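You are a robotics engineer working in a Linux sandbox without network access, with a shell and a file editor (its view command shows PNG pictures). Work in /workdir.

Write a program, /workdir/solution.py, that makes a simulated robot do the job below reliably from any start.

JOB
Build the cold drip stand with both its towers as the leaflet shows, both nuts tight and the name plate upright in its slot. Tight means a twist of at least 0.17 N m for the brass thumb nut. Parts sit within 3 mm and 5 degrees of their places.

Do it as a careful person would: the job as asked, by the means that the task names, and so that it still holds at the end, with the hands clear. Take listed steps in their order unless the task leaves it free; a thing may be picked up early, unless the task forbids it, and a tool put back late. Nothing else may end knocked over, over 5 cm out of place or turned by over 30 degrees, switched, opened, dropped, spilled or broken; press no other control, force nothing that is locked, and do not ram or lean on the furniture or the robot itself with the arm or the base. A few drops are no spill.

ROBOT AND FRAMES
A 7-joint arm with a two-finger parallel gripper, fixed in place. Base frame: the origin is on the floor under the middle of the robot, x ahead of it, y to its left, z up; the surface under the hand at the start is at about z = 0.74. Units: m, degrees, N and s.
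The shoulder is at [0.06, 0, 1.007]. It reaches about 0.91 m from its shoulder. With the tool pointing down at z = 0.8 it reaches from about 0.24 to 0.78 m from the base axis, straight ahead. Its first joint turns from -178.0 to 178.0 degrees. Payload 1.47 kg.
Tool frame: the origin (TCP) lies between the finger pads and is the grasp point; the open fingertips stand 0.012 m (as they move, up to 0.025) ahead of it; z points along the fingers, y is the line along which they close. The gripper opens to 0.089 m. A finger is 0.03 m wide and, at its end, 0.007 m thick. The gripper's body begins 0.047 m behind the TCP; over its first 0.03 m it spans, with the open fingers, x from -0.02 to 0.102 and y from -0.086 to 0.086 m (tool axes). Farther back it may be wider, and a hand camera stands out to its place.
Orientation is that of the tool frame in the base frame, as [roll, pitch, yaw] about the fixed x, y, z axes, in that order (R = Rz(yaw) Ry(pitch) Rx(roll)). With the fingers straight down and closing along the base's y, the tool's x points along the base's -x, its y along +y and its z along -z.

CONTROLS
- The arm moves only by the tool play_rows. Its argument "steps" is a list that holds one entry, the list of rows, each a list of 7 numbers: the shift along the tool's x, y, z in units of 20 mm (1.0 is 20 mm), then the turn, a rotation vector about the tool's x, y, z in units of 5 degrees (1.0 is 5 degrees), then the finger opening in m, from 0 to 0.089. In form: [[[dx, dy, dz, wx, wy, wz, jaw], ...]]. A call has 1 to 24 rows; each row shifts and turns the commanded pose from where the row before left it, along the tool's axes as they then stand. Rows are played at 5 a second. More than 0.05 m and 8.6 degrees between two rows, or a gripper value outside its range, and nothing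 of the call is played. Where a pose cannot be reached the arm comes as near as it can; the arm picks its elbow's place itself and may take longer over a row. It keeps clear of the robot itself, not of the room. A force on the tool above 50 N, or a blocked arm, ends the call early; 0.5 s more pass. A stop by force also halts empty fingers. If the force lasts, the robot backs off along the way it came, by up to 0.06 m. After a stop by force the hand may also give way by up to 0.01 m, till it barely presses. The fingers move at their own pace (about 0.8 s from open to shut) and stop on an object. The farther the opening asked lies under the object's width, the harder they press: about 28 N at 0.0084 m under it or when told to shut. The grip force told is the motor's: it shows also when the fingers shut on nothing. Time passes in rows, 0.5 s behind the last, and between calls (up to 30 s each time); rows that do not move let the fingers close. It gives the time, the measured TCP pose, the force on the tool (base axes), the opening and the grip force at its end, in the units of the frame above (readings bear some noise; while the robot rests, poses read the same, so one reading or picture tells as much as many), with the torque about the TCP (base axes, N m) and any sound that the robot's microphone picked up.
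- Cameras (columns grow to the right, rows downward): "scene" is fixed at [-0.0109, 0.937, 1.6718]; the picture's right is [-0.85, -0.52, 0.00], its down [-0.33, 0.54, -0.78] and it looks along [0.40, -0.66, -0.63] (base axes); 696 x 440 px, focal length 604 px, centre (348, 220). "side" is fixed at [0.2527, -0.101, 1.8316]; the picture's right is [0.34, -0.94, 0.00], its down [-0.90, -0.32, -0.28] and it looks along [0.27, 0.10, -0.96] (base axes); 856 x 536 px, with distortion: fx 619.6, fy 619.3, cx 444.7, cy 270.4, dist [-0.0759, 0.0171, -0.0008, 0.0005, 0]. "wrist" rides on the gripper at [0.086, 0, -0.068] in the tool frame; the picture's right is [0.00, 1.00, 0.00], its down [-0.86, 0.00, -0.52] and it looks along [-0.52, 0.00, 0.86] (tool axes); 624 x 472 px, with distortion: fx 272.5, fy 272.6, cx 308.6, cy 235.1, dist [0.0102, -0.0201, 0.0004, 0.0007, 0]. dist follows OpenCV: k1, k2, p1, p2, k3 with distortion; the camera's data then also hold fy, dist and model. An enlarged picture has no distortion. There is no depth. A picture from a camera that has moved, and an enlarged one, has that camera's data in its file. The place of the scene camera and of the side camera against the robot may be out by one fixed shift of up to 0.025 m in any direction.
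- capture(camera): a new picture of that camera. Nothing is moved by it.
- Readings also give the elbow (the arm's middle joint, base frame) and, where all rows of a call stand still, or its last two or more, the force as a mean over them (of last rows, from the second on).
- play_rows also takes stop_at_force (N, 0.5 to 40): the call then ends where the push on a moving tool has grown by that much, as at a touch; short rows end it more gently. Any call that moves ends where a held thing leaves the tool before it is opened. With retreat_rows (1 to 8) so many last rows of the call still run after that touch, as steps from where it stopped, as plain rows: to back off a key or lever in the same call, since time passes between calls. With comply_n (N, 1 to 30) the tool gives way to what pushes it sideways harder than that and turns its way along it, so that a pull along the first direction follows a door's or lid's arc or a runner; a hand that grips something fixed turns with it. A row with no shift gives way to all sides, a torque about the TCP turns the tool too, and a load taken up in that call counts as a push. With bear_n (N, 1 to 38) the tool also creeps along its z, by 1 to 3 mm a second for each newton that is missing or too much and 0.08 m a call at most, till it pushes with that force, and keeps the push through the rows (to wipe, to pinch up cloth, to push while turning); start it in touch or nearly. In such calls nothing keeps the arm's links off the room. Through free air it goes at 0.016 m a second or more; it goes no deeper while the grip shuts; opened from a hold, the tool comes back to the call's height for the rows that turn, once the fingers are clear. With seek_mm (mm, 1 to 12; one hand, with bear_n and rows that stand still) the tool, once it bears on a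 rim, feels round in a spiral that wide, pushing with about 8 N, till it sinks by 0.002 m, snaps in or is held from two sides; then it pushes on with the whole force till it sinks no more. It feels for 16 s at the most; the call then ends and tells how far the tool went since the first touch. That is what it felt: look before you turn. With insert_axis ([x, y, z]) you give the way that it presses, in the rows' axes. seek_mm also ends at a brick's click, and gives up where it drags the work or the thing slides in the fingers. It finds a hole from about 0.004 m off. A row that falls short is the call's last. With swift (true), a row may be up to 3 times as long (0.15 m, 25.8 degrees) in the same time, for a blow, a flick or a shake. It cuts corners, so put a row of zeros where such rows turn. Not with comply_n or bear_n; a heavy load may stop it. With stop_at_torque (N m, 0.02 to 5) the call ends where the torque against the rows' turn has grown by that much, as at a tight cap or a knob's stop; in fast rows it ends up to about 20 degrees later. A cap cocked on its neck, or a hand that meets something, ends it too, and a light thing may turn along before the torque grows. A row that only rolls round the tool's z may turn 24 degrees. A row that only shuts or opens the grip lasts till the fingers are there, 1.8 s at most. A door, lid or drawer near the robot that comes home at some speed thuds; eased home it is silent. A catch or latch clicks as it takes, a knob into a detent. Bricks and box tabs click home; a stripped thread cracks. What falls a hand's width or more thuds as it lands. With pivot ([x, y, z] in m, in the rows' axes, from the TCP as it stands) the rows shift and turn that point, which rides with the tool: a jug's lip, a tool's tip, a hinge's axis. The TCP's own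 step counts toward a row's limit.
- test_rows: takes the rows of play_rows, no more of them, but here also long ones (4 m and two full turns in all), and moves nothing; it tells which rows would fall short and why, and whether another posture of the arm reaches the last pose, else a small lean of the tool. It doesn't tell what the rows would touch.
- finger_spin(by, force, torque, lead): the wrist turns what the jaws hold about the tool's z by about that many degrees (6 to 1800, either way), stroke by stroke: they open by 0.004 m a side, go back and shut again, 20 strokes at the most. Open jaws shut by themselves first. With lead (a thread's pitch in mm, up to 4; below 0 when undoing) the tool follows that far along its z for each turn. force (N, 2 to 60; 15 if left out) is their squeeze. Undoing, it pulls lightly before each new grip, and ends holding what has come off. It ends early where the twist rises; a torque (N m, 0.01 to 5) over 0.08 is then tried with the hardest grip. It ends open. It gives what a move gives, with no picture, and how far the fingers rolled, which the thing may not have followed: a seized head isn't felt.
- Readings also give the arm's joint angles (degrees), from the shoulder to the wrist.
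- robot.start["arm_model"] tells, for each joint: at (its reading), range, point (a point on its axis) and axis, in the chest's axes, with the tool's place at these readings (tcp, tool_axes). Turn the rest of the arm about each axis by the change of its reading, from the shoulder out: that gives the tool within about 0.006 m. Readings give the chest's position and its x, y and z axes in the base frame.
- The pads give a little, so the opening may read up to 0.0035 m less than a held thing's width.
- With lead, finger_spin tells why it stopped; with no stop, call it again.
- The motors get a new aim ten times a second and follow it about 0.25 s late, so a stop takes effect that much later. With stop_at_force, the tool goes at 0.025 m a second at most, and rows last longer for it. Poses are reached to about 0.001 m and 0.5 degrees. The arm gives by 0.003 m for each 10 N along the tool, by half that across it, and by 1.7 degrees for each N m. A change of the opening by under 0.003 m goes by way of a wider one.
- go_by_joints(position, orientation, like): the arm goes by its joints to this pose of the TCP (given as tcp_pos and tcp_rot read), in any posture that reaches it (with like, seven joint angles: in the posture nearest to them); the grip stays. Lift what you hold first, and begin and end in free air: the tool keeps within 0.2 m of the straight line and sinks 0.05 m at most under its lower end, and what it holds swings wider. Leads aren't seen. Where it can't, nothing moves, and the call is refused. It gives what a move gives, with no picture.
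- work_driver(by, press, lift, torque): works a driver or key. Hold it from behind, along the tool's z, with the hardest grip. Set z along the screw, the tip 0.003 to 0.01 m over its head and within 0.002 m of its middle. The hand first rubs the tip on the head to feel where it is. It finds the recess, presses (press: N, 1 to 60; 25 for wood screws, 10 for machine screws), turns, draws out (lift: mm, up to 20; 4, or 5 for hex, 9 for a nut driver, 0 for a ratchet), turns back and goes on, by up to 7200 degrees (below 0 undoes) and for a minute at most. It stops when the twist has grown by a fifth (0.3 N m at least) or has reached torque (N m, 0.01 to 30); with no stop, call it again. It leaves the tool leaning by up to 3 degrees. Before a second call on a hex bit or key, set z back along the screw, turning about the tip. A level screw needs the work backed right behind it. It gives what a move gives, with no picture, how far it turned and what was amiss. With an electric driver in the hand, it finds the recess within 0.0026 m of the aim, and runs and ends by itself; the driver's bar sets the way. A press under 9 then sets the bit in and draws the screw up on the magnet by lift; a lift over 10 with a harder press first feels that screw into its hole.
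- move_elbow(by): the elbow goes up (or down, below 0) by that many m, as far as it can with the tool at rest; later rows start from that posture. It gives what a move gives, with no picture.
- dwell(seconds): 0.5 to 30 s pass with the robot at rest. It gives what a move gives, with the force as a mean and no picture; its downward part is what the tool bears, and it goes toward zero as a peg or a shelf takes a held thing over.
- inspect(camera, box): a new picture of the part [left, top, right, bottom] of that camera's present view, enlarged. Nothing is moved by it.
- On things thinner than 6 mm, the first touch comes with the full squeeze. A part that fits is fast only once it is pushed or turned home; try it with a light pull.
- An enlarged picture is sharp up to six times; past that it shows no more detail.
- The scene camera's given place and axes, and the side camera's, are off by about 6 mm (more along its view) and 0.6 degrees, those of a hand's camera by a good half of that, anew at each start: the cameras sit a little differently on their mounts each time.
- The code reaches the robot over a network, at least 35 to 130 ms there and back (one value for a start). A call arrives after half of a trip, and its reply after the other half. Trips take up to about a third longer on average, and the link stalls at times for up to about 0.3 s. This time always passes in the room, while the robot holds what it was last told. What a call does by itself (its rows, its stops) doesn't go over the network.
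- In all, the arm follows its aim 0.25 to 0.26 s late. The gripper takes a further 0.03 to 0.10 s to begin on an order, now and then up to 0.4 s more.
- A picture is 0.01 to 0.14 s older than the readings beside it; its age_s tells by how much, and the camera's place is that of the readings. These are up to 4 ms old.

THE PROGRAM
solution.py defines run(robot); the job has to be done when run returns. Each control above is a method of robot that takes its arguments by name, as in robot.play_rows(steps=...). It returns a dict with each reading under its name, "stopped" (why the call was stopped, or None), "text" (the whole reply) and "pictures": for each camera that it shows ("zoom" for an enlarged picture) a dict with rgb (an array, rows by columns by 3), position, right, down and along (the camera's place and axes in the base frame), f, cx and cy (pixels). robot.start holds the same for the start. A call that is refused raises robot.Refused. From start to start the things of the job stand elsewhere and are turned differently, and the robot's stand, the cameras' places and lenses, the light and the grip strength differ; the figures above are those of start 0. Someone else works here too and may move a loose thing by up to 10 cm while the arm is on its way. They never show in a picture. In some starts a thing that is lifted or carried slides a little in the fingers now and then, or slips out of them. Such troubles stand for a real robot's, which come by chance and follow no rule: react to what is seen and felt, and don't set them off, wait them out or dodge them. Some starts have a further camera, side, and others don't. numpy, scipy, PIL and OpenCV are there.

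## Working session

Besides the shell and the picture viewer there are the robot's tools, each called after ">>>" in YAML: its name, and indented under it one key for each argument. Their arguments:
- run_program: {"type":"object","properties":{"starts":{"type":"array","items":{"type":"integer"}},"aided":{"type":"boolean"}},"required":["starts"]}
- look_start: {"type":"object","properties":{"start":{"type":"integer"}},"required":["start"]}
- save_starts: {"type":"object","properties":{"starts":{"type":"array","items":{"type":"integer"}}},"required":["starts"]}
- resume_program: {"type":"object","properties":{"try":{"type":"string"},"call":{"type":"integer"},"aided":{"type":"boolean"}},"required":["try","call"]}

Start 0 reads:
t: 0.0
tcp_pos: [0.3634, -0.3625, 1.0309]
tcp_rot: [180.0, 0.0, -179.9]
ft_force: [-0.3, -0.4, 0.1]
moment: [0.01, 0.0, 0.02]
gripper_width: 0.0889
grip_force: 0.2
joint angles: [-48.7, -1.2, -1.4, 107.7, 0.0, 73.4, 129.9]
elbow: [0.0895, -0.0383, 1.3015]
chest position: [-0.0, 0.0002, 1.0069]
chest axes: [[1.0, 0.0004, 0.0], [-0.0004, 1.0, 0.0], [0.0, 0.0, 1.0]]
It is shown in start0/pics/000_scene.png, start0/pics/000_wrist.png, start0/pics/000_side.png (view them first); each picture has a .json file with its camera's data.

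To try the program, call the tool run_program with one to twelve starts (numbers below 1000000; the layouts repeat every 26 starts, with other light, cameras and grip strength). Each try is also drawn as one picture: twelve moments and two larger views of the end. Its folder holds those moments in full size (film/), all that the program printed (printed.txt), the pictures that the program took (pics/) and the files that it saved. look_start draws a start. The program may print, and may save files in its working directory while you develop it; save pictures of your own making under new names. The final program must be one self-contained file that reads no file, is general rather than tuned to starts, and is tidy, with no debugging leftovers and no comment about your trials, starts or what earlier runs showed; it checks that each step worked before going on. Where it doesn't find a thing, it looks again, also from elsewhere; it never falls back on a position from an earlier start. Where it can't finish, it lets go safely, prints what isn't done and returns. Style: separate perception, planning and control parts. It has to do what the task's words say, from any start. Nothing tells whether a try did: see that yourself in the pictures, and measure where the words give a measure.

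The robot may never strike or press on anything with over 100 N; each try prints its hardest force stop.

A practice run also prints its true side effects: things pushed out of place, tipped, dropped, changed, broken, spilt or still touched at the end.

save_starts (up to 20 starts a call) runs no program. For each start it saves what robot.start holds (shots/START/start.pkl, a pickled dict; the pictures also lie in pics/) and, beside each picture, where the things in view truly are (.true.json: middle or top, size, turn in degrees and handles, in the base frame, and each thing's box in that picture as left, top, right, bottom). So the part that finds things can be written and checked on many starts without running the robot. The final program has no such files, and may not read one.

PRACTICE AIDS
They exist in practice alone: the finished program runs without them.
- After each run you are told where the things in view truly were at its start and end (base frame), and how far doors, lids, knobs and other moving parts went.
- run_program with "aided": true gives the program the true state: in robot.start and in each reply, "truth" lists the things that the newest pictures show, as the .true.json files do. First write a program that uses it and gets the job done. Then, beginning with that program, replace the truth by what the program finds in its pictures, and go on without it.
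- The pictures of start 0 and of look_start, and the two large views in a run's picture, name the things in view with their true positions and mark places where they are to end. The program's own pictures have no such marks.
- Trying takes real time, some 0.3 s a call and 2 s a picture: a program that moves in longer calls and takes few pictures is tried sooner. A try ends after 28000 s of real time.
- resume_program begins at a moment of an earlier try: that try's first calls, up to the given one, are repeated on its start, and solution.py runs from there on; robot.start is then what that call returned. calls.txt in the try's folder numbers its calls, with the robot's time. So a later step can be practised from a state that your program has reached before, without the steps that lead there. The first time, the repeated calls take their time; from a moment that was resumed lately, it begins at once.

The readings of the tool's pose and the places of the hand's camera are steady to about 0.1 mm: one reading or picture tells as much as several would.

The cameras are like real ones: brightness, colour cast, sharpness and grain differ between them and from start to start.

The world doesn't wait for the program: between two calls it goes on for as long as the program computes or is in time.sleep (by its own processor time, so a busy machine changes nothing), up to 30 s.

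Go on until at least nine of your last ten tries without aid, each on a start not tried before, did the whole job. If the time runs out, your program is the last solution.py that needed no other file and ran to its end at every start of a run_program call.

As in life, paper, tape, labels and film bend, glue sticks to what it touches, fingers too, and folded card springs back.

```bash
cd /workdir; ls -laR . | head -50; for f in start0/pics/*.json; do echo $f; cat $f; echo; done; nproc; free -g; python3 -c "import cv2, scipy, numpy; print(cv2.__version__, scipy.__version__, numpy.__version__)"
```

```text
.:
total 16
drwxr-xr-x  4 agent agent 4096 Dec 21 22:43 .
drwxr-xr-x 22 root  root  4096 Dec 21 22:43 ..
drwxr-xr-x  2 agent agent 4096 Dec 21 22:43 pics
drwxr-xr-x  3 agent agent 4096 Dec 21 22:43 start0

./pics:
total 8
drwxr-xr-x 2 agent agent 4096 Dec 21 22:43 .
drwxr-xr-x 4 agent agent 4096 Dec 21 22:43 ..

./start0:
total 12
drwxr-xr-x 3 agent agent 4096 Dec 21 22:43 .
drwxr-xr-x 4 agent agent 4096 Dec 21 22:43 ..
drwxr-xr-x 2 agent agent 4096 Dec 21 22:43 pics

./start0/pics:
total 1360
drwxr-xr-x 2 agent agent   4096 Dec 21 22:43 .
drwxr-xr-x 3 agent agent   4096 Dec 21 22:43 ..
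-rw-r--r-- 1 agent agent    197 Jan  1  1970 000_scene.json
-rw-r--r-- 1 agent agent 426658 Jan  1  1970 000_scene.png
-rw-r--r-- 1 agent agent    275 Jan  1  1970 000_side.json
-rw-r--r-- 1 agent agent 583694 Jan  1  1970 000_side.png
-rw-r--r-- 1 agent agent    274 Jan  1  1970 000_wrist.json
-rw-r--r-- 1 agent agent 354553 Jan  1  1970 000_wrist.png
start0/pics/000_scene.json
{"position": [-0.0109, 0.937, 1.6718], "right": [-0.8537, -0.5208, 0.0], "down": [-0.3288, 0.539, -0.7755], "along": [0.4039, -0.662, -0.6314], "f": 604.4, "cx": 348.0, "cy": 220.0, "age_s": 0.047}
start0/pics/000_side.json
{"position": [0.2527, -0.101, 1.8316], "right": [0.3377, -0.9412, 0.0], "down": [-0.9029, -0.324, -0.2826], "along": [0.266, 0.0954, -0.9592], "f": 619.6, "cx": 444.7, "cy": 270.4, "fy": 619.3, "dist": [-0.0759, 0.0171, -0.0008, 0.0005, 0], "model": "radial", "age_s": 0.045}
start0/pics/000_wrist.json
{"position": [0.2773, -0.3618, 1.1005], "right": [-0.0031, 1.0, 0.0005], "down": [0.8551, 0.0025, 0.5185], "along": [0.5185, 0.0021, -0.8551], "f": 272.5, "cx": 308.6, "cy": 235.1, "fy": 272.6, "dist": [0.0102, -0.0201, 0.0004, 0.0007, 0], "model": "radial", "age_s": 0.022}
2
               total        used        free      shared  buff/cache   available
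Mem:               3           0           3           0           0           3
Swap:              0           0           0
4.12.0 1.16.1 2.3.5
```

View /workdir/start0/pics/000_scene.png

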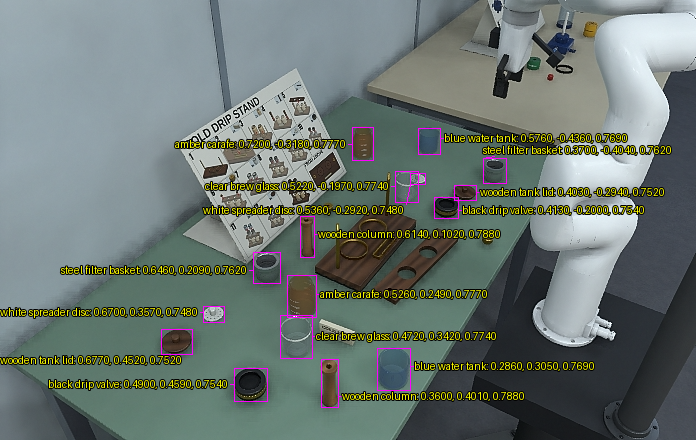

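View /workdir/start0/pics/000_wrist.png

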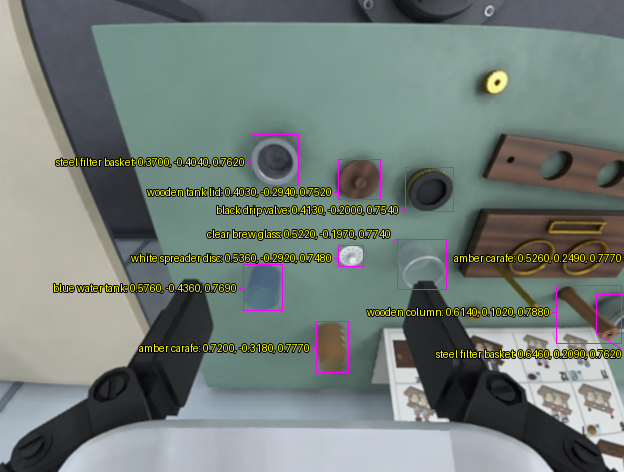

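View /workdir/start0/pics/000_side.png

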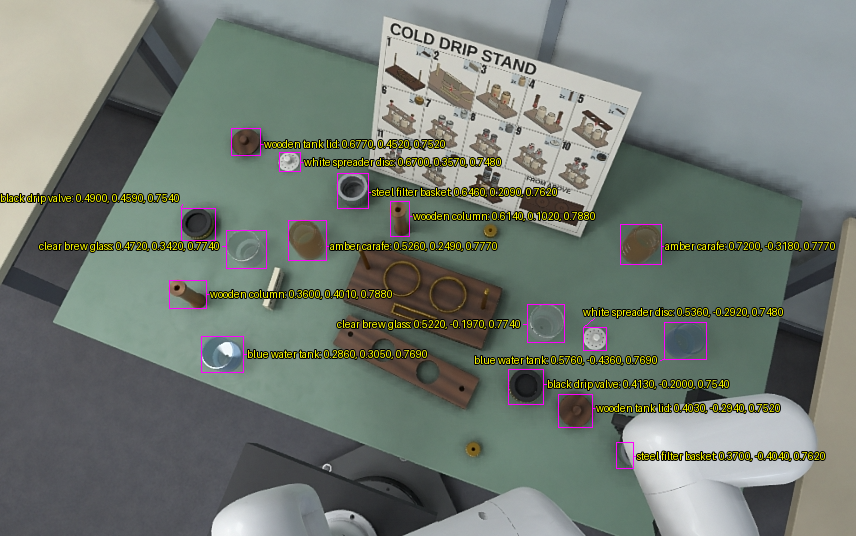

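>>> save_starts:
  starts: [0,1,2,3,4,5,6,7,8,9,10,11,12]

```text
shots/0: start.pkl, pics/000_scene.true.json, pics/000_wrist.true.json, pics/000_side.true.json
shots/1: start.pkl, pics/000_scene.true.json, pics/000_wrist.true.json, pics/000_side.true.json
shots/2: start.pkl, pics/000_scene.true.json, pics/000_wrist.true.json, pics/000_side.true.json
shots/3: start.pkl, pics/000_scene.true.json, pics/000_wrist.true.json, pics/000_side.true.json
shots/4: start.pkl, pics/000_scene.true.json, pics/000_wrist.true.json, pics/000_side.true.json
shots/5: start.pkl, pics/000_scene.true.json, pics/000_wrist.true.json, pics/000_side.true.json
shots/6: start.pkl, pics/000_scene.true.json, pics/000_wrist.true.json, pics/000_side.true.json
shots/7: start.pkl, pics/000_scene.true.json, pics/000_wrist.true.json, pics/000_side.true.json
shots/8: start.pkl, pics/000_scene.true.json, pics/000_wrist.true.json, pics/000_side.true.json
shots/9: start.pkl, pics/000_scene.true.json, pics/000_wrist.true.json, pics/000_side.true.json
shots/10: start.pkl, pics/000_scene.true.json, pics/000_wrist.true.json, pics/000_side.true.json
shots/11: start.pkl, pics/000_scene.true.json, pics/000_wrist.true.json, pics/000_side.true.json
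shots/12: start.pkl, pics/000_scene.true.json, pics/000_wrist.true.json, pics/000_side.true.json
```

```bash
cd /workdir; ls -R shots | head -40; cat shots/0/pics/*.true.json | head -150
```

```text
shots:
0
1
10
11
12
2
3
4
5
6
7
8
9

shots/0:
pics
start.pkl

shots/0/pics:
000_scene.json
000_scene.png
000_scene.true.json
000_side.json
000_side.png
000_side.true.json
000_wrist.json
000_wrist.png
000_wrist.true.json

shots/1:
pics
start.pkl

shots/1/pics:
000_scene.json
000_scene.png
000_scene.true.json
000_side.json
000_side.png
{"time_s": 0.0, "things": [{"name": "amber carafe", "centre": [0.526, 0.249, 0.777], "size": [0.056, 0.056, 0.075], "yaw": 93.0, "tilt": 0, "foot_top_z": [0.74, 0.815], "box": [287, 275, 316, 317]}, {"name": "wooden column", "centre": [0.36, 0.401, 0.788], "size": [0.028, 0.028, 0.096], "yaw": -54.0, "tilt": 0, "foot_top_z": [0.74, 0.836], "box": [321, 359, 338, 407]}, {"name": "clear brew glass", "centre": [0.472, 0.342, 0.774], "size": [0.056, 0.056, 0.068], "yaw": -94.0, "tilt": 0, "foot_top_z": [0.74, 0.808], "box": [280, 315, 312, 358]}, {"name": "steel filter basket", "centre": [0.646, 0.209, 0.762], "size": [0.056, 0.056, 0.044], "yaw": 23.0, "tilt": 0, "foot_top_z": [0.74, 0.784], "box": [253, 252, 280, 283]}, {"name": "white spreader disc", "centre": [0.67, 0.357, 0.748], "size": [0.041, 0.041, 0.017], "yaw": 82.0, "tilt": 0, "foot_top_z": [0.74, 0.757], "box": [203, 306, 224, 322]}, {"name": "black drip valve", "centre": [0.49, 0.459, 0.754], "size": [0.056, 0.056, 0.029], "yaw": -98.0, "tilt": 0, "foot_top_z": [0.74, 0.769], "box": [234, 368, 267, 401]}, {"name": "blue water tank", "centre": [0.286, 0.305, 0.769], "size": [0.056, 0.056, 0.058], "yaw": -129.0, "tilt": 0, "foot_top_z": [0.74, 0.798], "box": [377, 348, 410, 390]}, {"name":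 "wooden tank lid", "centre": [0.677, 0.452, 0.752], "size": [0.056, 0.056, 0.024], "yaw": 40.0, "tilt": 0, "foot_top_z": [0.74, 0.764], "box": [161, 329, 192, 354]}, {"name": "amber carafe", "centre": [0.72, -0.318, 0.777], "size": [0.056, 0.056, 0.075], "yaw": -60.0, "tilt": 0, "foot_top_z": [0.74, 0.815], "box": [352, 127, 373, 160]}, {"name": "wooden column", "centre": [0.614, 0.102, 0.788], "size": [0.028, 0.028, 0.096], "yaw": 71.0, "tilt": 0, "foot_top_z": [0.74, 0.836], "box": [300, 216, 314, 257]}, {"name": "clear brew glass", "centre": [0.522, -0.197, 0.774], "size": [0.056, 0.056, 0.068], "yaw": -138.0, "tilt": 0, "foot_top_z": [0.74, 0.808], "box": [395, 171, 418, 202]}, {"name": "steel filter basket", "centre": [0.37, -0.404, 0.762], "size": [0.056, 0.056, 0.044], "yaw": -166.0, "tilt": 0, "foot_top_z": [0.74, 0.784], "box": [483, 158, 506, 183]}, {"name": "white spreader disc", "centre": [0.536, -0.292, 0.748], "size": [0.041, 0.041, 0.017], "yaw": -97.0, "tilt": 0, "foot_top_z": [0.74, 0.757], "box": [410, 173, 425, 184]}, {"name": "black drip valve", "centre": [0.413, -0.2, 0.754], "size": [0.056, 0.056, 0.029], "yaw": -94.0, "tilt": 0, "foot_top_z": [0.74, 0.769], "box": [434, 197, 458, 218]}, {"name": "blue water tank", "centre": [0.576, -0.436, 0.769], "size": [0.056, 0.056, 0.058], "yaw": -118.0, "tilt": 0, "foot_top_z": [0.74, 0.798], "box": [418, 128, 440, 154]}, {"name": "wooden tank lid", "centre": [0.403, -0.294, 0.752], "size": [0.056, 0.056, 0.024], "yaw": -18.0, "tilt": 0, "foot_top_z": [0.74, 0.764], "box": [454, 185, 476, 200]}]}{"time_s": 0.0, "things": [{"name": "amber carafe", "centre": [0.526, 0.249, 0.777], "size": [0.056, 0.056, 0.075], "yaw": 93.0, "tilt": 0, "foot_top_z": [0.74, 0.815], "box": [288, 220, 326, 260]}, {"name": "wooden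 column", "centre": [0.36, 0.401, 0.788], "size": [0.028, 0.028, 0.096], "yaw": -54.0, "tilt": 0, "foot_top_z": [0.74, 0.836], "box": [169, 280, 206, 308]}, {"name": "clear brew glass", "centre": [0.472, 0.342, 0.774], "size": [0.056, 0.056, 0.068], "yaw": -94.0, "tilt": 0, "foot_top_z": [0.74, 0.808], "box": [226, 230, 266, 268]}, {"name": "steel filter basket", "centre": [0.646, 0.209, 0.762], "size": [0.056, 0.056, 0.044], "yaw": 23.0, "tilt": 0, "foot_top_z": [0.74, 0.784], "box": [337, 173, 368, 208]}, {"name": "white spreader disc", "centre": [0.67, 0.357, 0.748], "size": [0.041, 0.041, 0.017], "yaw": 82.0, "tilt": 0, "foot_top_z": [0.74, 0.757], "box": [279, 152, 300, 171]}, {"name": "black drip valve", "centre": [0.49, 0.459, 0.754], "size": [0.056, 0.056, 0.029], "yaw": -98.0, "tilt": 0, "foot_top_z": [0.74, 0.769], "box": [181, 208, 215, 240]}, {"name": "blue water tank", "centre": [0.286, 0.305, 0.769], "size": [0.056, 0.056, 0.058], "yaw": -129.0, "tilt": 0, "foot_top_z": [0.74, 0.798], "box": [201, 336, 243, 372]}, {"name": "wooden tank lid", "centre": [0.677, 0.452, 0.752], "size": [0.056, 0.056, 0.024], "yaw": 40.0, "tilt": 0, "foot_top_z": [0.74, 0.764], "box": [231, 128, 260, 155]}, {"name": "amber carafe", "centre": [0.72, -0.318, 0.777], "size": [0.056, 0.056, 0.075], "yaw": -60.0, "tilt": 0, "foot_top_z": [0.74, 0.815], "box": [620, 224, 661, 264]}, {"name": "wooden column", "centre": [0.614, 0.102, 0.788], "size": [0.028, 0.028, 0.096], "yaw": 71.0, "tilt": 0, "foot_top_z": [0.74, 0.836], "box": [390, 201, 409, 236]}, {"name": "clear brew glass", "centre": [0.522, -0.197, 0.774], "size": [0.056, 0.056, 0.068], "yaw": -138.0, "tilt": 0, "foot_top_z": [0.74, 0.808], "box": [527, 304, 564, 342]}, {"name": "steel filter basket", "centre": [0.37, -0.404,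 0.762], "size": [0.056, 0.056, 0.044], "yaw": -166.0, "tilt": 0, "foot_top_z": [0.74, 0.784], "box": [616, 442, 633, 468]}, {"name": "white spreader disc", "centre": [0.536, -0.292, 0.748], "size": [0.041, 0.041, 0.017], "yaw": -97.0, "tilt": 0, "foot_top_z": [0.74, 0.757], "box": [583, 327, 606, 350]}, {"name": "black drip valve", "centre": [0.413, -0.2, 0.754], "size": [0.056, 0.056, 0.029], "yaw": -94.0, "tilt": 0, "foot_top_z": [0.74, 0.769], "box": [508, 369, 543, 404]}, {"name": "blue water tank", "centre": [0.576, -0.436, 0.769], "size": [0.056, 0.056, 0.058], "yaw": -118.0, "tilt": 0, "foot_top_z": [0.74, 0.798], "box": [664, 322, 706, 359]}, {"name": "wooden tank lid", "centre": [0.403, -0.294, 0.752], "size": [0.056, 0.056, 0.024], "yaw": -18.0, "tilt": 0, "foot_top_z": [0.74, 0.764], "box": [558, 394, 592, 427]}]}{"time_s": 0.0, "things": [{"name": "amber carafe", "centre": [0.526, 0.249, 0.777], "size": [0.056, 0.056, 0.075], "yaw": 93.0, "tilt": 0, "foot_top_z": [0.74, 0.815], "box": [649, 249, 656, 267]}, {"name": "wooden column", "centre": [0.36, 0.401, 0.788], "size": [0.028, 0.028, 0.096], "yaw": -54.0, "tilt": 0, "foot_top_z": [0.74, 0.836]}, {"name": "clear brew glass", "centre": [0.472, 0.342, 0.774], "size": [0.056, 0.056, 0.068], "yaw": -94.0, "tilt": 0, "foot_top_z": [0.74, 0.808]}, {"name": "steel filter basket", "centre": [0.646, 0.209, 0.762], "size": [0.056, 0.056, 0.044], "yaw": 23.0, "tilt": 0, "foot_top_z": [0.74, 0.784], "box": [596, 294, 645, 333]}, {"name": "white spreader disc", "centre": [0.67, 0.357, 0.748], "size": [0.041, 0.041, 0.017], "yaw": 82.0, "tilt": 0, "foot_top_z": [0.74, 0.757]}, {"name": "black drip valve", "centre": [0.49, 0.459, 0.754], "size": [0.056, 0.056, 0.029], "yaw": -98.0, "tilt": 0, "foot_top_z": [0.74, 0.769]},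 {"name": "blue water tank", "centre": [0.286, 0.305, 0.769], "size": [0.056, 0.056, 0.058], "yaw": -129.0, "tilt": 0, "foot_top_z": [0.74, 0.798]}, {"name": "wooden tank lid", "centre": [0.677, 0.452, 0.752], "size": [0.056, 0.056, 0.024], "yaw": 40.0, "tilt": 0, "foot_top_z": [0.74, 0.764]}, {"name": "amber carafe", "centre": [0.72, -0.318, 0.777], "size": [0.056, 0.056, 0.075], "yaw": -60.0, "tilt": 0, "foot_top_z": [0.74, 0.815], "box": [316, 321, 348, 372]}, {"name": "wooden column", "centre": [0.614, 0.102, 0.788], "size": [0.028, 0.028, 0.096], "yaw": 71.0, "tilt": 0, "foot_top_z": [0.74, 0.836], "box": [556, 285, 621, 343]}, {"name": "clear brew glass", "centre": [0.522, -0.197, 0.774], "size": [0.056, 0.056, 0.068], "yaw": -138.0, "tilt": 0, "foot_top_z": [0.74, 0.808], "box": [397, 239, 446, 289]}, {"name": "steel filter basket", "centre": [0.37, -0.404, 0.762], "size": [0.056, 0.056, 0.044], "yaw": -166.0, "tilt": 0, "foot_top_z": [0.74, 0.784], "box": [251, 134, 298, 185]}, {"name": "white spreader disc", "centre": [0.536, -0.292, 0.748], "size": [0.041, 0.041, 0.017], "yaw": -97.0, "tilt": 0, "foot_top_z": [0.74, 0.757], "box": [338, 245, 363, 266]}, {"name": "black drip valve", "centre": [0.413, -0.2, 0.754], "size": [0.056, 0.056, 0.029], "yaw": -94.0, "tilt": 0, "foot_top_z": [0.74, 0.769], "box": [405, 167, 453, 211]}, {"name": "blue water tank", "centre": [0.576, -0.436, 0.769], "size": [0.056, 0.056, 0.058], "yaw": -118.0, "tilt": 0, "foot_top_z": [0.74, 0.798], "box": [243, 264, 282, 310]}, {"name": "wooden tank lid", "centre": [0.403, -0.294, 0.752], "size": [0.056, 0.056, 0.024], "yaw": -18.0, "tilt": 0, "foot_top_z": [0.74, 0.764], "box": [338, 159, 380, 199]}]}
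```

```bash
cd /workdir; python3 -c "
import pickle
d=pickle.load(open('shots/0/start.pkl','rb'))
for k,v in d.items():
    if k=='pictures':
        for c,p in v.items(): print(c,{a:(b if a!='rgb' else b.shape) for a,b in p.items()})
    else: print(k,v)
for s in range(13):
    d=pickle.load(open(f'shots/{s}/start.pkl','rb'))
    print(s,d['tcp_pos'],d['tcp_rot'],d['chest_position'] if 'chest_position' in d else '', [(c,p['position'],p['rgb'].shape,p['f']) for c,p in d['pictures'].items()])
"; python3 -c "import torch" ; python3 -c "import sklearn"; python3 -c "import numba"; which gcc g++ cc; pip list 2>/dev/null
```

```text
stopped None
text t: 0.0
tcp_pos: [0.3634, -0.3625, 1.0309]
tcp_rot: [180.0, 0.0, -179.9]
ft_force: [-0.3, -0.4, 0.1]
moment: [0.01, 0.0, 0.02]
gripper_width: 0.0889
grip_force: 0.2
joint angles: [-48.7, -1.2, -1.4, 107.7, 0.0, 73.4, 129.9]
elbow: [0.0895, -0.0383, 1.3015]
chest position: [-0.0, 0.0002, 1.0069]
chest axes: [[1.0, 0.0004, 0.0], [-0.0004, 1.0, 0.0], [0.0, 0.0, 1.0]]
t 0.0
tcp_pos [0.3634, -0.3625, 1.0309]
tcp_rot [180.0, 0.0, -179.9]
ft_force [-0.3, -0.4, 0.1]
moment [0.01, 0.0, 0.02]
gripper_width 0.0889
grip_force 0.2
joint angles [-48.7, -1.2, -1.4, 107.7, 0.0, 73.4, 129.9]
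elbow [0.0895, -0.0383, 1.3015]
chest position [-0.0, 0.0002, 1.0069]
chest axes [[1.0, 0.0004, 0.0], [-0.0004, 1.0, 0.0], [0.0, 0.0, 1.0]]
scene {'position': array([-0.0109,  0.937 ,  1.6718]), 'right': array([-0.8537, -0.5208,  0.    ]), 'down': array([-0.3288,  0.539 , -0.7755]), 'along': array([ 0.4039, -0.662 , -0.6314]), 'f': 604.4, 'cx': 348.0, 'cy': 220.0, 'age_s': 0.047, 'rgb': (440, 696, 3)}
wrist {'position': array([ 0.2773, -0.3618,  1.1005]), 'right': array([-3.1e-03,  1.0e+00,  5.0e-04]), 'down': array([0.8551, 0.0025, 0.5185]), 'along': array([ 0.5185,  0.0021, -0.8551]), 'f': 272.5, 'cx': 308.6, 'cy': 235.1, 'fy': 272.6, 'dist': array([ 0.0102, -0.0201,  0.0004,  0.0007,  0.    ]), 'model': 'radial', 'age_s': 0.022, 'rgb': (472, 624, 3)}
side {'position': array([ 0.2527, -0.101 ,  1.8316]), 'right': array([ 0.3377, -0.9412,  0.    ]), 'down': array([-0.9029, -0.324 , -0.2826]), 'along': array([ 0.266 ,  0.0954, -0.9592]), 'f': 619.6, 'cx': 444.7, 'cy': 270.4, 'fy': 619.3, 'dist': array([-0.0759,  0.0171, -0.0008,  0.0005,  0.    ]), 'model': 'radial', 'age_s': 0.045, 'rgb': (536, 856, 3)}
arm_model {'at': [-48.7, -1.18, -1.37, 107.72, 0.02, 73.45, 129.86], 'range': [[-175.0, 175.0], [-116.0, 118.0], [-175.0, 175.0], [-3.0, 181.0], [-175.0, 175.0], [-95.0, 178.0], [-175.0, 175.0]], 'point': [[0.06, 0.0, 0.0], [0.06, 0.0, 0.0], [0.056, 0.0045, 0.2929], [0.0897, -0.0357, 0.294], [0.3146, -0.3044, 0.2708], [0.3146, -0.3044, 0.2708], [0.3634, -0.3627, 0.1738]], 'axis': [[0.0, 0.0, 1.0], [0.7513, 0.6599, 0.0], [-0.0136, 0.0155, 0.9998], [0.7669, 0.6418, 0.0005], [0.6153, -0.7351, -0.2846], [0.767, 0.6417, 0.0008], [0.0008, 0.0003, -1.0]], 'slides': [False, False, False, False, False, False, False], 'tcp': [0.3636, -0.3626, 0.024], 'tool_axes': [[-1.0, -0.0009,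 -0.0008], [-0.0009, 1.0, 0.0003], [0.0008, 0.0003, -1.0]]}
0 [0.3634, -0.3625, 1.0309] [180.0, 0.0, -179.9]  [('scene', array([-0.0109,  0.937 ,  1.6718]), (440, 696, 3), 604.4), ('wrist', array([ 0.2773, -0.3618,  1.1005]), (472, 624, 3), 272.5), ('side', array([ 0.2527, -0.101 ,  1.8316]), (536, 856, 3), 619.6)]
1 [0.476, -0.1855, 1.0215] [-180.0, 0.0, -179.9]  [('scene', array([0.2311, 0.8322, 1.5289]), (440, 696, 3), 422.1), ('wrist', array([ 0.3892, -0.1868,  1.0922]), (472, 624, 3), 272.5), ('side', array([0.1002, 0.338 , 1.8167]), (536, 856, 3), 508.0)]
2 [0.3824, 0.0853, 1.0678] [180.0, 0.0, -180.0]  [('scene', array([-0.6232,  0.4667,  1.796 ]), (440, 696, 3), 604.4), ('wrist', array([0.2963, 0.0843, 1.1385]), (472, 624, 3), 272.5), ('side', array([0.414 , 0.3771, 2.2391]), (536, 856, 3), 605.5)]
3 [0.376, 0.109, 1.0837] [180.0, 0.0, -180.0]  [('scene', array([-0.326 ,  0.2777,  1.6177]), (440, 696, 3), 578.3), ('wrist', array([0.2885, 0.1084, 1.1541]), (472, 624, 3), 272.5), ('side', array([ 0.22  , -0.0992,  2.1902]), (536, 856, 3), 689.2)]
4 [0.021, 0.3606, 1.0923] [-180.0, 0.0, -180.0]  [('scene', array([ 0.6113, -0.3595,  1.5274]), (440, 696, 3), 452.1), ('wrist', array([-0.0656,  0.3592,  1.1628]), (472, 624, 3), 272.5), ('side', array([0.287 , 0.0753, 1.8355]), (536, 856, 3), 596.2)]
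5 [0.3029, 0.4392, 1.0325] [-180.0, 0.0, 180.0]  [('scene', array([ 0.5685, -0.3972,  1.599 ]), (440, 696, 3), 538.2), ('wrist', array([0.2171, 0.4385, 1.1032]), (472, 624, 3), 272.5), ('side', array([0.3979, 0.104 , 1.863 ]), (536, 856, 3), 613.3)]
6 [0.2323, 0.3278, 0.9927] [180.0, 0.1, -180.0]  [('scene', array([ 0.5771, -0.3919,  1.5675]), (440, 696, 3), 461.7), ('wrist', array([0.1464, 0.3281, 1.0627]), (472, 624, 3), 272.5), ('side', array([0.0713, 0.1743, 1.8046]), (536, 856, 3), 500.5)]
7 [0.0669, 0.4677, 1.0908] [-180.0, 0.0, -180.0]  [('scene', array([ 0.4558, -0.1367,  1.6601]), (440, 696, 3), 450.1), ('wrist', array([-0.0206,  0.4673,  1.161 ]), (472, 624, 3), 272.5), ('side', array([0.4669, 0.5278, 1.8419]), (536, 856, 3), 689.2)]
8 [0.4651, 0.2624, 1.0057] [180.0, 0.0, -180.0]  [('scene', array([-0.7076,  0.3675,  1.7016]), (440, 696, 3), 604.4), ('wrist', array([0.3783, 0.2633, 1.076 ]), (472, 624, 3), 272.5), ('side', array([-0.0338,  0.3891,  1.7887]), (536, 856, 3), 471.3)]
9 [0.1761, -0.4855, 1.0585] [180.0, 0.0, -180.0]  [('scene', array([0.8527, 0.7355, 1.663 ]), (440, 696, 3), 588.7), ('wrist', array([ 0.0886, -0.4844,  1.1294]), (472, 624, 3), 272.5), ('side', array([ 0.2629, -0.1358,  1.8214]), (536, 856, 3), 666.0)]
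10 [0.4163, 0.3348, 1.0271] [-180.0, 0.0, -180.0]  [('scene', array([ 0.045 , -0.4856,  1.6324]), (440, 696, 3), 536.6), ('wrist', array([0.329 , 0.3352, 1.0972]), (472, 624, 3), 272.5), ('side', array([0.7356, 0.1815, 1.8524]), (536, 856, 3), 640.5)]
11 [0.4575, 0.1505, 1.0044] [180.0, 0.0, -180.0]  [('scene', array([-0.1748,  0.6088,  1.5286]), (440, 696, 3), 467.7), ('wrist', array([0.3714, 0.15  , 1.0746]), (472, 624, 3), 272.5), ('side', array([0.5868, 0.3226, 2.232 ]), (536, 856, 3), 588.0)]
12 [0.2297, 0.2972, 1.0345] [180.0, 0.0, -180.0]  [('scene', array([ 0.3796, -0.32  ,  1.506 ]), (440, 696, 3), 591.4), ('wrist', array([0.1424, 0.2979, 1.1047]), (472, 624, 3), 272.5), ('side', array([0.2943, 0.4866, 1.8648]), (536, 856, 3), 555.5)]Traceback (most recent call last):
  File "<string>", line 1, in <module>
    import torch
ModuleNotFoundError: No module named 'torch'
Traceback (most recent call last):
  File "<string>", line 1, in <module>
    import sklearn
ModuleNotFoundError: No module named 'sklearn'
Traceback (most recent call last):
  File "<string>", line 1, in <module>
    import numba
ModuleNotFoundError: No module named 'numba'
which: no gcc in (/usr/local/sbin:/usr/local/bin:/usr/sbin:/usr/bin:/sbin:/bin)
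which: no g++ in (/usr/local/sbin:/usr/local/bin:/usr/sbin:/usr/bin:/sbin:/bin)
which: no cc in (/usr/local/sbin:/usr/local/bin:/usr/sbin:/usr/bin:/sbin:/bin)
```

View /workdir/shots/0/pics/000_side.png

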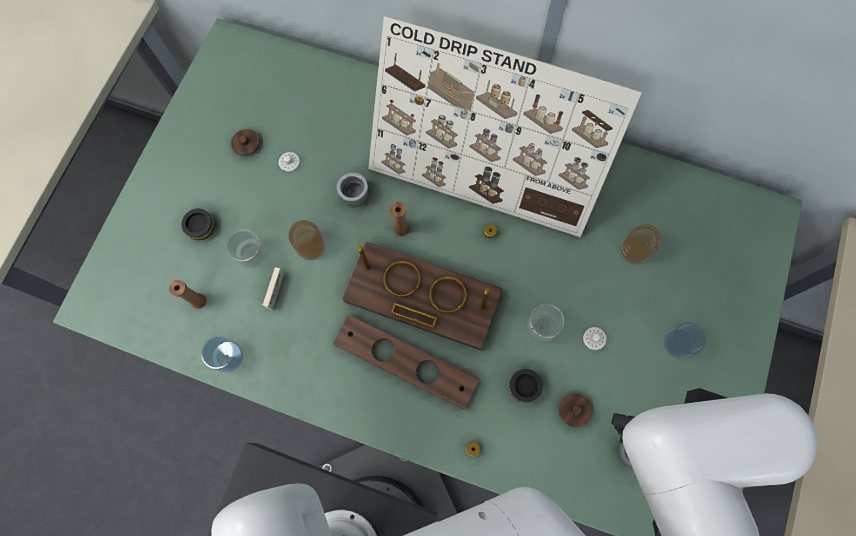

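>>> save_starts:
  starts: [13,14,15,16,17,18,19,20,21,22,23,24,25]

```text
shots/13: start.pkl, pics/000_scene.true.json, pics/000_wrist.true.json, pics/000_side.true.json
shots/14: start.pkl, pics/000_scene.true.json, pics/000_wrist.true.json, pics/000_side.true.json
shots/15: start.pkl, pics/000_scene.true.json, pics/000_wrist.true.json, pics/000_side.true.json
shots/16: start.pkl, pics/000_scene.true.json, pics/000_wrist.true.json, pics/000_side.true.json
shots/17: start.pkl, pics/000_scene.true.json, pics/000_wrist.true.json, pics/000_side.true.json
shots/18: start.pkl, pics/000_scene.true.json, pics/000_wrist.true.json, pics/000_side.true.json
shots/19: start.pkl, pics/000_scene.true.json, pics/000_wrist.true.json, pics/000_side.true.json
shots/20: start.pkl, pics/000_scene.true.json, pics/000_wrist.true.json, pics/000_side.true.json
shots/21: start.pkl, pics/000_scene.true.json, pics/000_wrist.true.json, pics/000_side.true.json
shots/22: start.pkl, pics/000_scene.true.json, pics/000_wrist.true.json, pics/000_side.true.json
shots/23: start.pkl, pics/000_scene.true.json, pics/000_wrist.true.json, pics/000_side.true.json
shots/24: start.pkl, pics/000_scene.true.json, pics/000_wrist.true.json, pics/000_side.true.json
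shots/25: start.pkl, pics/000_scene.true.json, pics/000_wrist.true.json, pics/000_side.true.json
```

```bash
cd /workdir; cat > solution.py <<'EOF'
def run(robot):
    print(robot.start.keys())
    for k,v in robot.start.items():
        if k not in ('pictures','text'): print(k,v)
    boxes=[[360,10,650,245],[375,35,475,120],[455,55,555,140],[535,75,635,160],[370,85,470,165],[450,105,550,185],[525,125,625,205],[365,120,465,200],[450,150,600,240],
      [330,230,510,360],[325,305,490,415],[170,195,335,320],[220,120,420,240],[500,295,620,435],[380,280,480,340],[245,260,305,315],[455,430,495,465]]
    for b in boxes:
        r=robot.inspect(camera='side',box=b)
        z=r['pictures']['zoom']
        print(b,z['rgb'].shape,{k:v for k,v in z.items() if k!='rgb'})
    print(r['text'])
    for b in [[180,60,350,265],[305,170,465,310],[305,305,365,355],[220,310,420,420],[150,245,330,360],[470,220,510,255]]:
        r=robot.inspect(camera='scene',box=b)
        z=r['pictures']['zoom']
        print(b,z['rgb'].shape,{k:v for k,v in z.items() if k!='rgb'})
    for b in [[470,55,520,105],[450,120,624,310],[240,120,460,300]]:
        r=robot.inspect(camera='wrist',box=b)
        z=r['pictures']['zoom']
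        print(b,z['rgb'].shape,{k:v for k,v in z.items() if k!='rgb'})
    print(r['text'])
EOF
python3 - <<'EOF'
from PIL import Image
import glob
for cam,nm in (('side','side'),('scene','scene')):
  for part in range(3):
    ims=[Image.open(f'/workdir/shots/{s}/pics/000_{cam}.png').resize((642,402)) for s in range(part*9,min(26,part*9+9))]
    W=Image.new('RGB',(642*3,402*3))
    for i,im in enumerate(ims): W.paste(im,((i%3)*642,(i//3)*402))
    W.save(f'/workdir/pics/m_{nm}_{part}.png')
EOF
```

```text
(no output)
```

>>> run_program:
  starts: [0]
  aided: true

```text
start 0: the program ran to its end; ended at 2 s after 26 calls; force stops 0; side effects: none; picture: runs/003_start0/film.png
truly, at the start (base frame, m): amber carafe middle [0.526, 0.249, 0.777], turned 93.0 degrees; wooden column middle [0.36, 0.401, 0.788], turned -54.0 degrees; clear brew glass middle [0.472, 0.342, 0.774], turned -94.0 degrees; steel filter basket middle [0.646, 0.209, 0.762], turned 23.0 degrees; white spreader disc middle [0.67, 0.357, 0.748], turned 82.0 degrees; black drip valve middle [0.49, 0.459, 0.754], turned -98.0 degrees; blue water tank middle [0.286, 0.305, 0.769], turned -129.0 degrees; wooden tank lid middle [0.677, 0.452, 0.752], turned 40.0 degrees; amber carafe middle [0.72, -0.318, 0.777], turned -60.0 degrees; wooden column middle [0.614, 0.102, 0.788], turned 71.0 degrees; clear brew glass middle [0.522, -0.197, 0.774], turned -138.0 degrees; steel filter basket middle [0.37, -0.404, 0.762], turned -166.0 degrees; white spreader disc middle [0.536, -0.292, 0.748], turned -97.0 degrees; black drip valve middle [0.413, -0.2, 0.754], turned -94.0 degrees; blue water tank middle [0.576, -0.436, 0.769], turned -118.0 degrees; wooden tank lid middle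 [0.403, -0.294, 0.752], turned -18.0 degrees
truly, at the end (base frame, m): amber carafe middle [0.526, 0.249, 0.777], turned 93.0 degrees; wooden column middle [0.36, 0.401, 0.788], turned -54.0 degrees; clear brew glass middle [0.472, 0.342, 0.774], turned -94.0 degrees; steel filter basket middle [0.646, 0.209, 0.762], turned 23.0 degrees; white spreader disc middle [0.67, 0.357, 0.748], turned 82.0 degrees; black drip valve middle [0.49, 0.459, 0.754], turned -98.0 degrees; blue water tank middle [0.286, 0.305, 0.769], turned -129.0 degrees; wooden tank lid middle [0.677, 0.452, 0.752], turned 40.0 degrees; amber carafe middle [0.72, -0.318, 0.777], turned -60.0 degrees; wooden column middle [0.614, 0.102, 0.788], turned 71.0 degrees; clear brew glass middle [0.522, -0.197, 0.774], turned -138.0 degrees; steel filter basket middle [0.37, -0.404, 0.762], turned -166.0 degrees; white spreader disc middle [0.536, -0.292, 0.748], turned -97.0 degrees; black drip valve middle [0.413, -0.2, 0.754], turned -94.0 degrees; blue water tank middle [0.576, -0.436, 0.769], turned -118.0 degrees; wooden tank lid middle [0.403, -0.294, 0.752], turned -18.0 degrees
, 60, 350, 265] (440, 696, 3) {'position': array([-0.0109,  0.937 ,  1.6718]), 'right': array([-0.8537, -0.5208,  0.    ]), 'down': array([-0.3288,  0.539 , -0.7755]), 'along': array([ 0.4039, -0.662 , -0.6314]), 'f': 1297.3, 'cx': 526.1, 'cy': 343.4, 'age_s': 0.03}
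[305, 170, 465, 310] (440, 696, 3) {'position': array([-0.0109,  0.937 ,  1.6718]), 'right': array([-0.8537, -0.5208,  0.    ]), 'down': array([-0.3288,  0.539 , -0.7755]), 'along': array([ 0.4039, -0.662 , -0.6314]), 'f': 1899.7, 'cx': 231.7, 'cy': 157.1, 'age_s': 0.019}
[305, 305, 365, 355] (440, 696, 3) {'position': array([-0.0109,  0.937 ,  1.6718]), 'right': array([-0.8537, -0.5208,  0.    ]), 'down': array([-0.3288,  0.539 , -0.7755]), 'along': array([ 0.4039, -0.662 , -0.6314]), 'f': 5319.1, 'cx': 462.4, 'cy': -748.0, 'age_s': 0.032}
[220, 310, 420, 420] (440, 696, 3) {'position': array([-0.0109,  0.937 ,  1.6718]), 'right': array([-0.8537, -0.5208,  0.    ]), 'down': array([-0.3288,  0.539 , -0.7755]), 'along': array([ 0.4039, -0.662 , -0.6314]), 'f': 2103.5, 'cx': 445.4, 'cy': -284.6, 'age_s': 0.035}
[150, 245, 330, 360] (440, 696, 3) {'position': array([-0.0109,  0.937 ,  1.6718]), 'right': array([-0.8537, -0.5208,  0.    ]), 'down': array([-0.3288,  0.539 , -0.7755]), 'along': array([ 0.4039, -0.662 , -0.6314]), 'f': 2312.7, 'cx': 761.2, 'cy': -95.7, 'age_s': 0.038}
[470, 220, 510, 255] (440, 696, 3) {'position': array([-0.0109,  0.937 ,  1.6718]), 'right': array([-0.8537, -0.5208,  0.    ]), 'down': array([-0.3288,  0.539 , -0.7755]), 'along': array([ 0.4039, -0.662 , -0.6314]), 'f': 7598.7, 'cx': -1437.1, 'cy': 0.0, 'age_s': 0.041}
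[470, 55, 520, 105] (471, 624, 3) {'position': array([ 0.2772, -0.3619,  1.1005]), 'right': array([-2.7e-03,  1.0e+00,  5.0e-04]), 'down': array([0.8551, 0.0021, 0.5185]), 'along': array([ 0.5185,  0.0018, -0.8551]), 'f': 2469.2, 'cx': -1386.7, 'cy': 1650.7, 'age_s': 0.029}
[450, 120, 624, 310] (471, 624, 3) {'position': array([ 0.2772, -0.3619,  1.1005]), 'right': array([-2.7e-03,  1.0e+00,  5.0e-04]), 'down': array([0.8551, 0.0021, 0.5185]), 'along': array([ 0.5185,  0.0018, -0.8551]), 'f': 654.2, 'cx': -246.9, 'cy': 286.7, 'age_s': 0.032}
[240, 120, 460, 300] (471, 624, 3) {'position': array([ 0.2772, -0.3619,  1.1005]), 'right': array([-2.7e-03,  1.0e+00,  5.0e-04]), 'down': array([0.8551, 0.0021, 0.5185]), 'along': array([ 0.5185,  0.0018, -0.8551]), 'f': 714.2, 'cx': 203.7, 'cy': 301.3, 'age_s': 0.046}
2.62 times; it has an f, cx and cy of its own
```

```bash
cd /workdir; ls runs/003_start0 runs/003_start0/pics | head -80; head -c 3000 runs/003_start0/printed.txt
```

```text
runs/003_start0:
calls.txt
film
film.png
pics
printed.txt
solution.py

runs/003_start0/pics:
000_scene.json
000_scene.png
000_side.json
000_side.png
000_wrist.json
000_wrist.png
001_zoom.json
001_zoom.png
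002_zoom.json
002_zoom.png
003_zoom.json
003_zoom.png
004_zoom.json
004_zoom.png
005_zoom.json
005_zoom.png
006_zoom.json
006_zoom.png
007_zoom.json
007_zoom.png
008_zoom.json
008_zoom.png
009_zoom.json
009_zoom.png
010_zoom.json
010_zoom.png
011_zoom.json
011_zoom.png
012_zoom.json
012_zoom.png
013_zoom.json
013_zoom.png
014_zoom.json
014_zoom.png
015_zoom.json
015_zoom.png
016_zoom.json
016_zoom.png
017_zoom.json
017_zoom.png
018_zoom.json
018_zoom.png
019_zoom.json
019_zoom.png
020_zoom.json
020_zoom.png
021_zoom.json
021_zoom.png
022_zoom.json
022_zoom.png
023_zoom.json
023_zoom.png
024_zoom.json
024_zoom.png
025_zoom.json
025_zoom.png
026_zoom.json
026_zoom.png
dict_keys(['stopped', 'text', 't', 'tcp_pos', 'tcp_rot', 'ft_force', 'moment', 'gripper_width', 'grip_force', 'joint angles', 'elbow', 'chest position', 'chest axes', 'truth', 'pictures', 'arm_model'])
stopped None
t 0.0
tcp_pos [0.3634, -0.3625, 1.0309]
tcp_rot [180.0, 0.0, -179.9]
ft_force [-0.3, -0.4, 0.1]
moment [0.01, 0.0, 0.02]
gripper_width 0.0889
grip_force 0.2
joint angles [-48.7, -1.2, -1.4, 107.7, 0.0, 73.4, 129.9]
elbow [0.0895, -0.0383, 1.3015]
chest position [-0.0, 0.0002, 1.0069]
chest axes [[1.0, 0.0004, 0.0], [-0.0004, 1.0, 0.0], [0.0, 0.0, 1.0]]
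truth [{'name': 'amber carafe', 'centre': [0.526, 0.249, 0.777], 'size': [0.056, 0.056, 0.075], 'yaw': 93.0, 'tilt': 0, 'foot_top_z': [0.74, 0.815]}, {'name': 'wooden column', 'centre': [0.36, 0.401, 0.788], 'size': [0.028, 0.028, 0.096], 'yaw': -54.0, 'tilt': 0, 'foot_top_z': [0.74, 0.836]}, {'name': 'clear brew glass', 'centre': [0.472, 0.342, 0.774], 'size': [0.056, 0.056, 0.068], 'yaw': -94.0, 'tilt': 0, 'foot_top_z': [0.74, 0.808]}, {'name': 'steel filter basket', 'centre': [0.646, 0.209, 0.762], 'size': [0.056, 0.056, 0.044], 'yaw': 23.0, 'tilt': 0, 'foot_top_z': [0.74, 0.784]}, {'name': 'white spreader disc', 'centre': [0.67, 0.357, 0.748], 'size': [0.041, 0.041, 0.017], 'yaw': 82.0, 'tilt': 0, 'foot_top_z': [0.74, 0.757]}, {'name': 'black drip valve', 'centre': [0.49, 0.459, 0.754], 'size': [0.056, 0.056, 0.029], 'yaw': -98.0, 'tilt': 0, 'foot_top_z': [0.74, 0.769]}, {'name': 'blue water tank', 'centre': [0.286, 0.305, 0.769], 'size': [0.056, 0.056, 0.058], 'yaw': -129.0, 'tilt': 0, 'foot_top_z': [0.74, 0.798]}, {'name': 'wooden tank lid', 'centre': [0.677, 0.452, 0.752], 'size': [0.056, 0.056, 0.024], 'yaw': 40.0, 'tilt': 0, 'foot_top_z': [0.74, 0.764]}, {'name': 'amber carafe', 'centre': [0.72, -0.318, 0.777], 'size': [0.056, 0.056, 0.075], 'yaw': -60.0, 'tilt': 0, 'foot_top_z': [0.74, 0.815]}, {'name': 'wooden column', 'centre': [0.614, 0.102, 0.788], 'size': [0.028, 0.028, 0.096], 'yaw': 71.0, 'tilt': 0, 'foot_top_z': [0.74, 0.836]}, {'name': 'clear brew glass', 'centre': [0.522, -0.197, 0.774], 'size': [0.056, 0.056, 0.068], 'yaw': -138.0, 'tilt': 0, 'foot_top_z': [0.74, 0.808]}, {'name': 'steel filter basket', 'centre': [0.37, -0.404, 0.762], 'size': [0.056, 0.056, 0.044], 'yaw': -166.0, 'tilt': 0, 'foot_top_z': [0.74, 0.784]}, {'name': 'white spreader disc',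 'centre': [0.536, -0.292, 0.748], 'size': [0.041, 0.041, 0.017], 'yaw': -97.0, 'tilt': 0, 'foot_top_z': [0.74, 0.757]}, {'name': 'black drip valve', 'centre': [0.413, -0.2, 0.754], 'size': [0.056, 0.056, 0.029], 'yaw': -94.0, 'tilt': 0, 'foot_top_z': [0.74, 0.769]}, {'name': 'blue water tank', 'centre': [0.576, -0.436, 0.769], 'size': [0.056, 0.056, 0.058], 'yaw': -118.0, 'tilt': 0, 'foot_top_z': [0.74, 0.798]}, {'name': 'wooden tank lid', 'centre': [0.403, -0.294, 0.752], 'size': [0.056, 0.056, 0.024], 'yaw': -18.0, 'tilt': 0, 'foot_top_z': [0.74, 0.764]}]
arm_model {'at': [-48.7, -1.18, -1.37, 107.72, 0.02, 73.45, 12
```

View /workdir/runs/003_start0/pics/001_zoom.png

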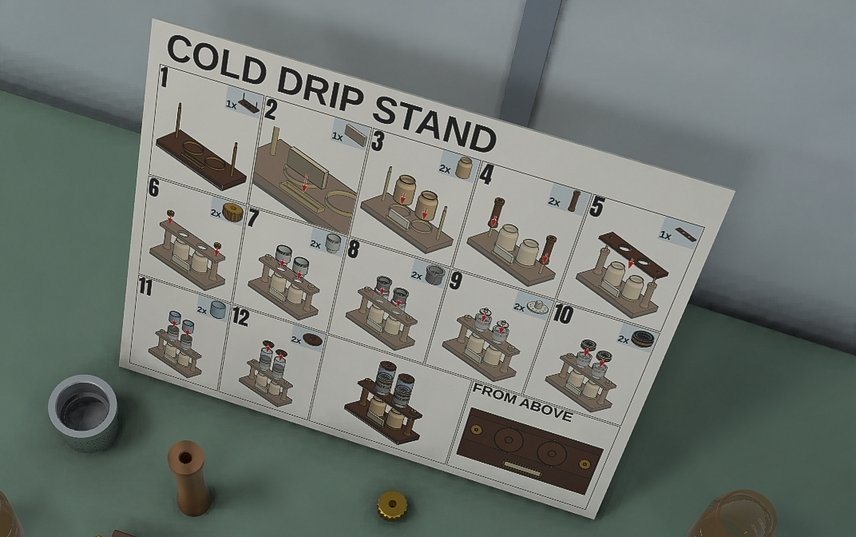

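View /workdir/runs/003_start0/pics/002_zoom.png

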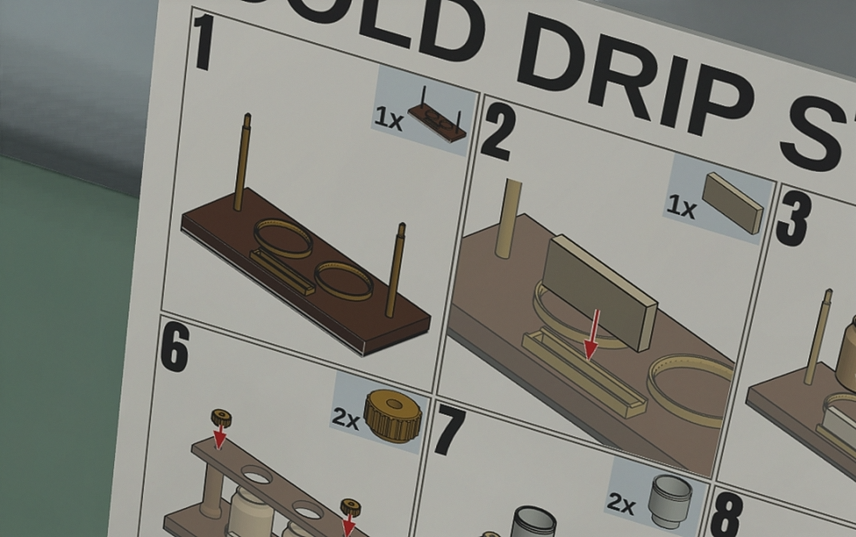

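View /workdir/runs/003_start0/pics/003_zoom.png

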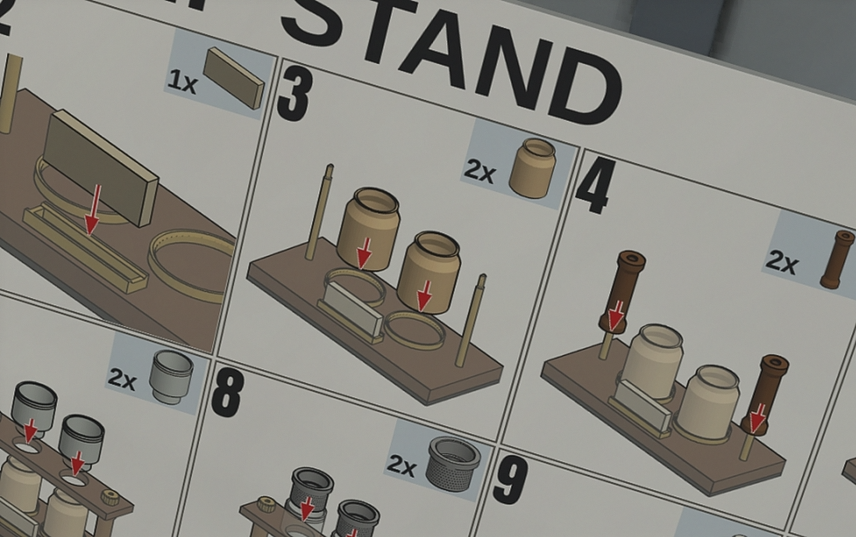

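View /workdir/runs/003_start0/pics/009_zoom.png

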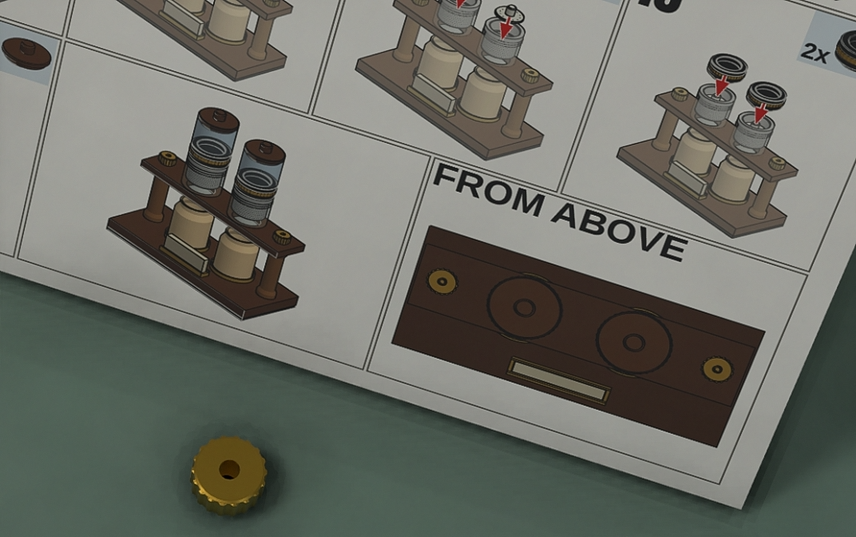

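```bash
cd /workdir; cat > mont.py <<'EOF'
import sys
from PIL import Image
def mont(files,out,cols=2,w=None):
    ims=[Image.open(f).convert('RGB') for f in files]
    if w: ims=[im.resize((w,int(im.height*w/im.width)),Image.LANCZOS) for im in ims]
    W=max(i.width for i in ims);H=max(i.height for i in ims)
    rows=(len(ims)+cols-1)//cols
    M=Image.new('RGB',(W*cols,H*rows))
    for i,im in enumerate(ims): M.paste(im,((i%cols)*W,(i//cols)*H))
    M.save(out)
if __name__=='__main__':
    out,cols,w=sys.argv[1],int(sys.argv[2]),int(sys.argv[3])
    mont(sys.argv[4:],out,cols,w or None)
EOF
P=runs/003_start0/pics
python3 mont.py pics/a.png 2 0 $P/005_zoom.png $P/006_zoom.png $P/007_zoom.png $P/008_zoom.png
python3 mont.py pics/b.png 2 0 $P/010_zoom.png $P/012_zoom.png $P/013_zoom.png $P/014_zoom.png
python3 mont.py pics/c.png 2 0 $P/019_zoom.png $P/020_zoom.png $P/021_zoom.png $P/022_zoom.png $P/024_zoom.png $P/026_zoom.png
```

```text
(no output)
```

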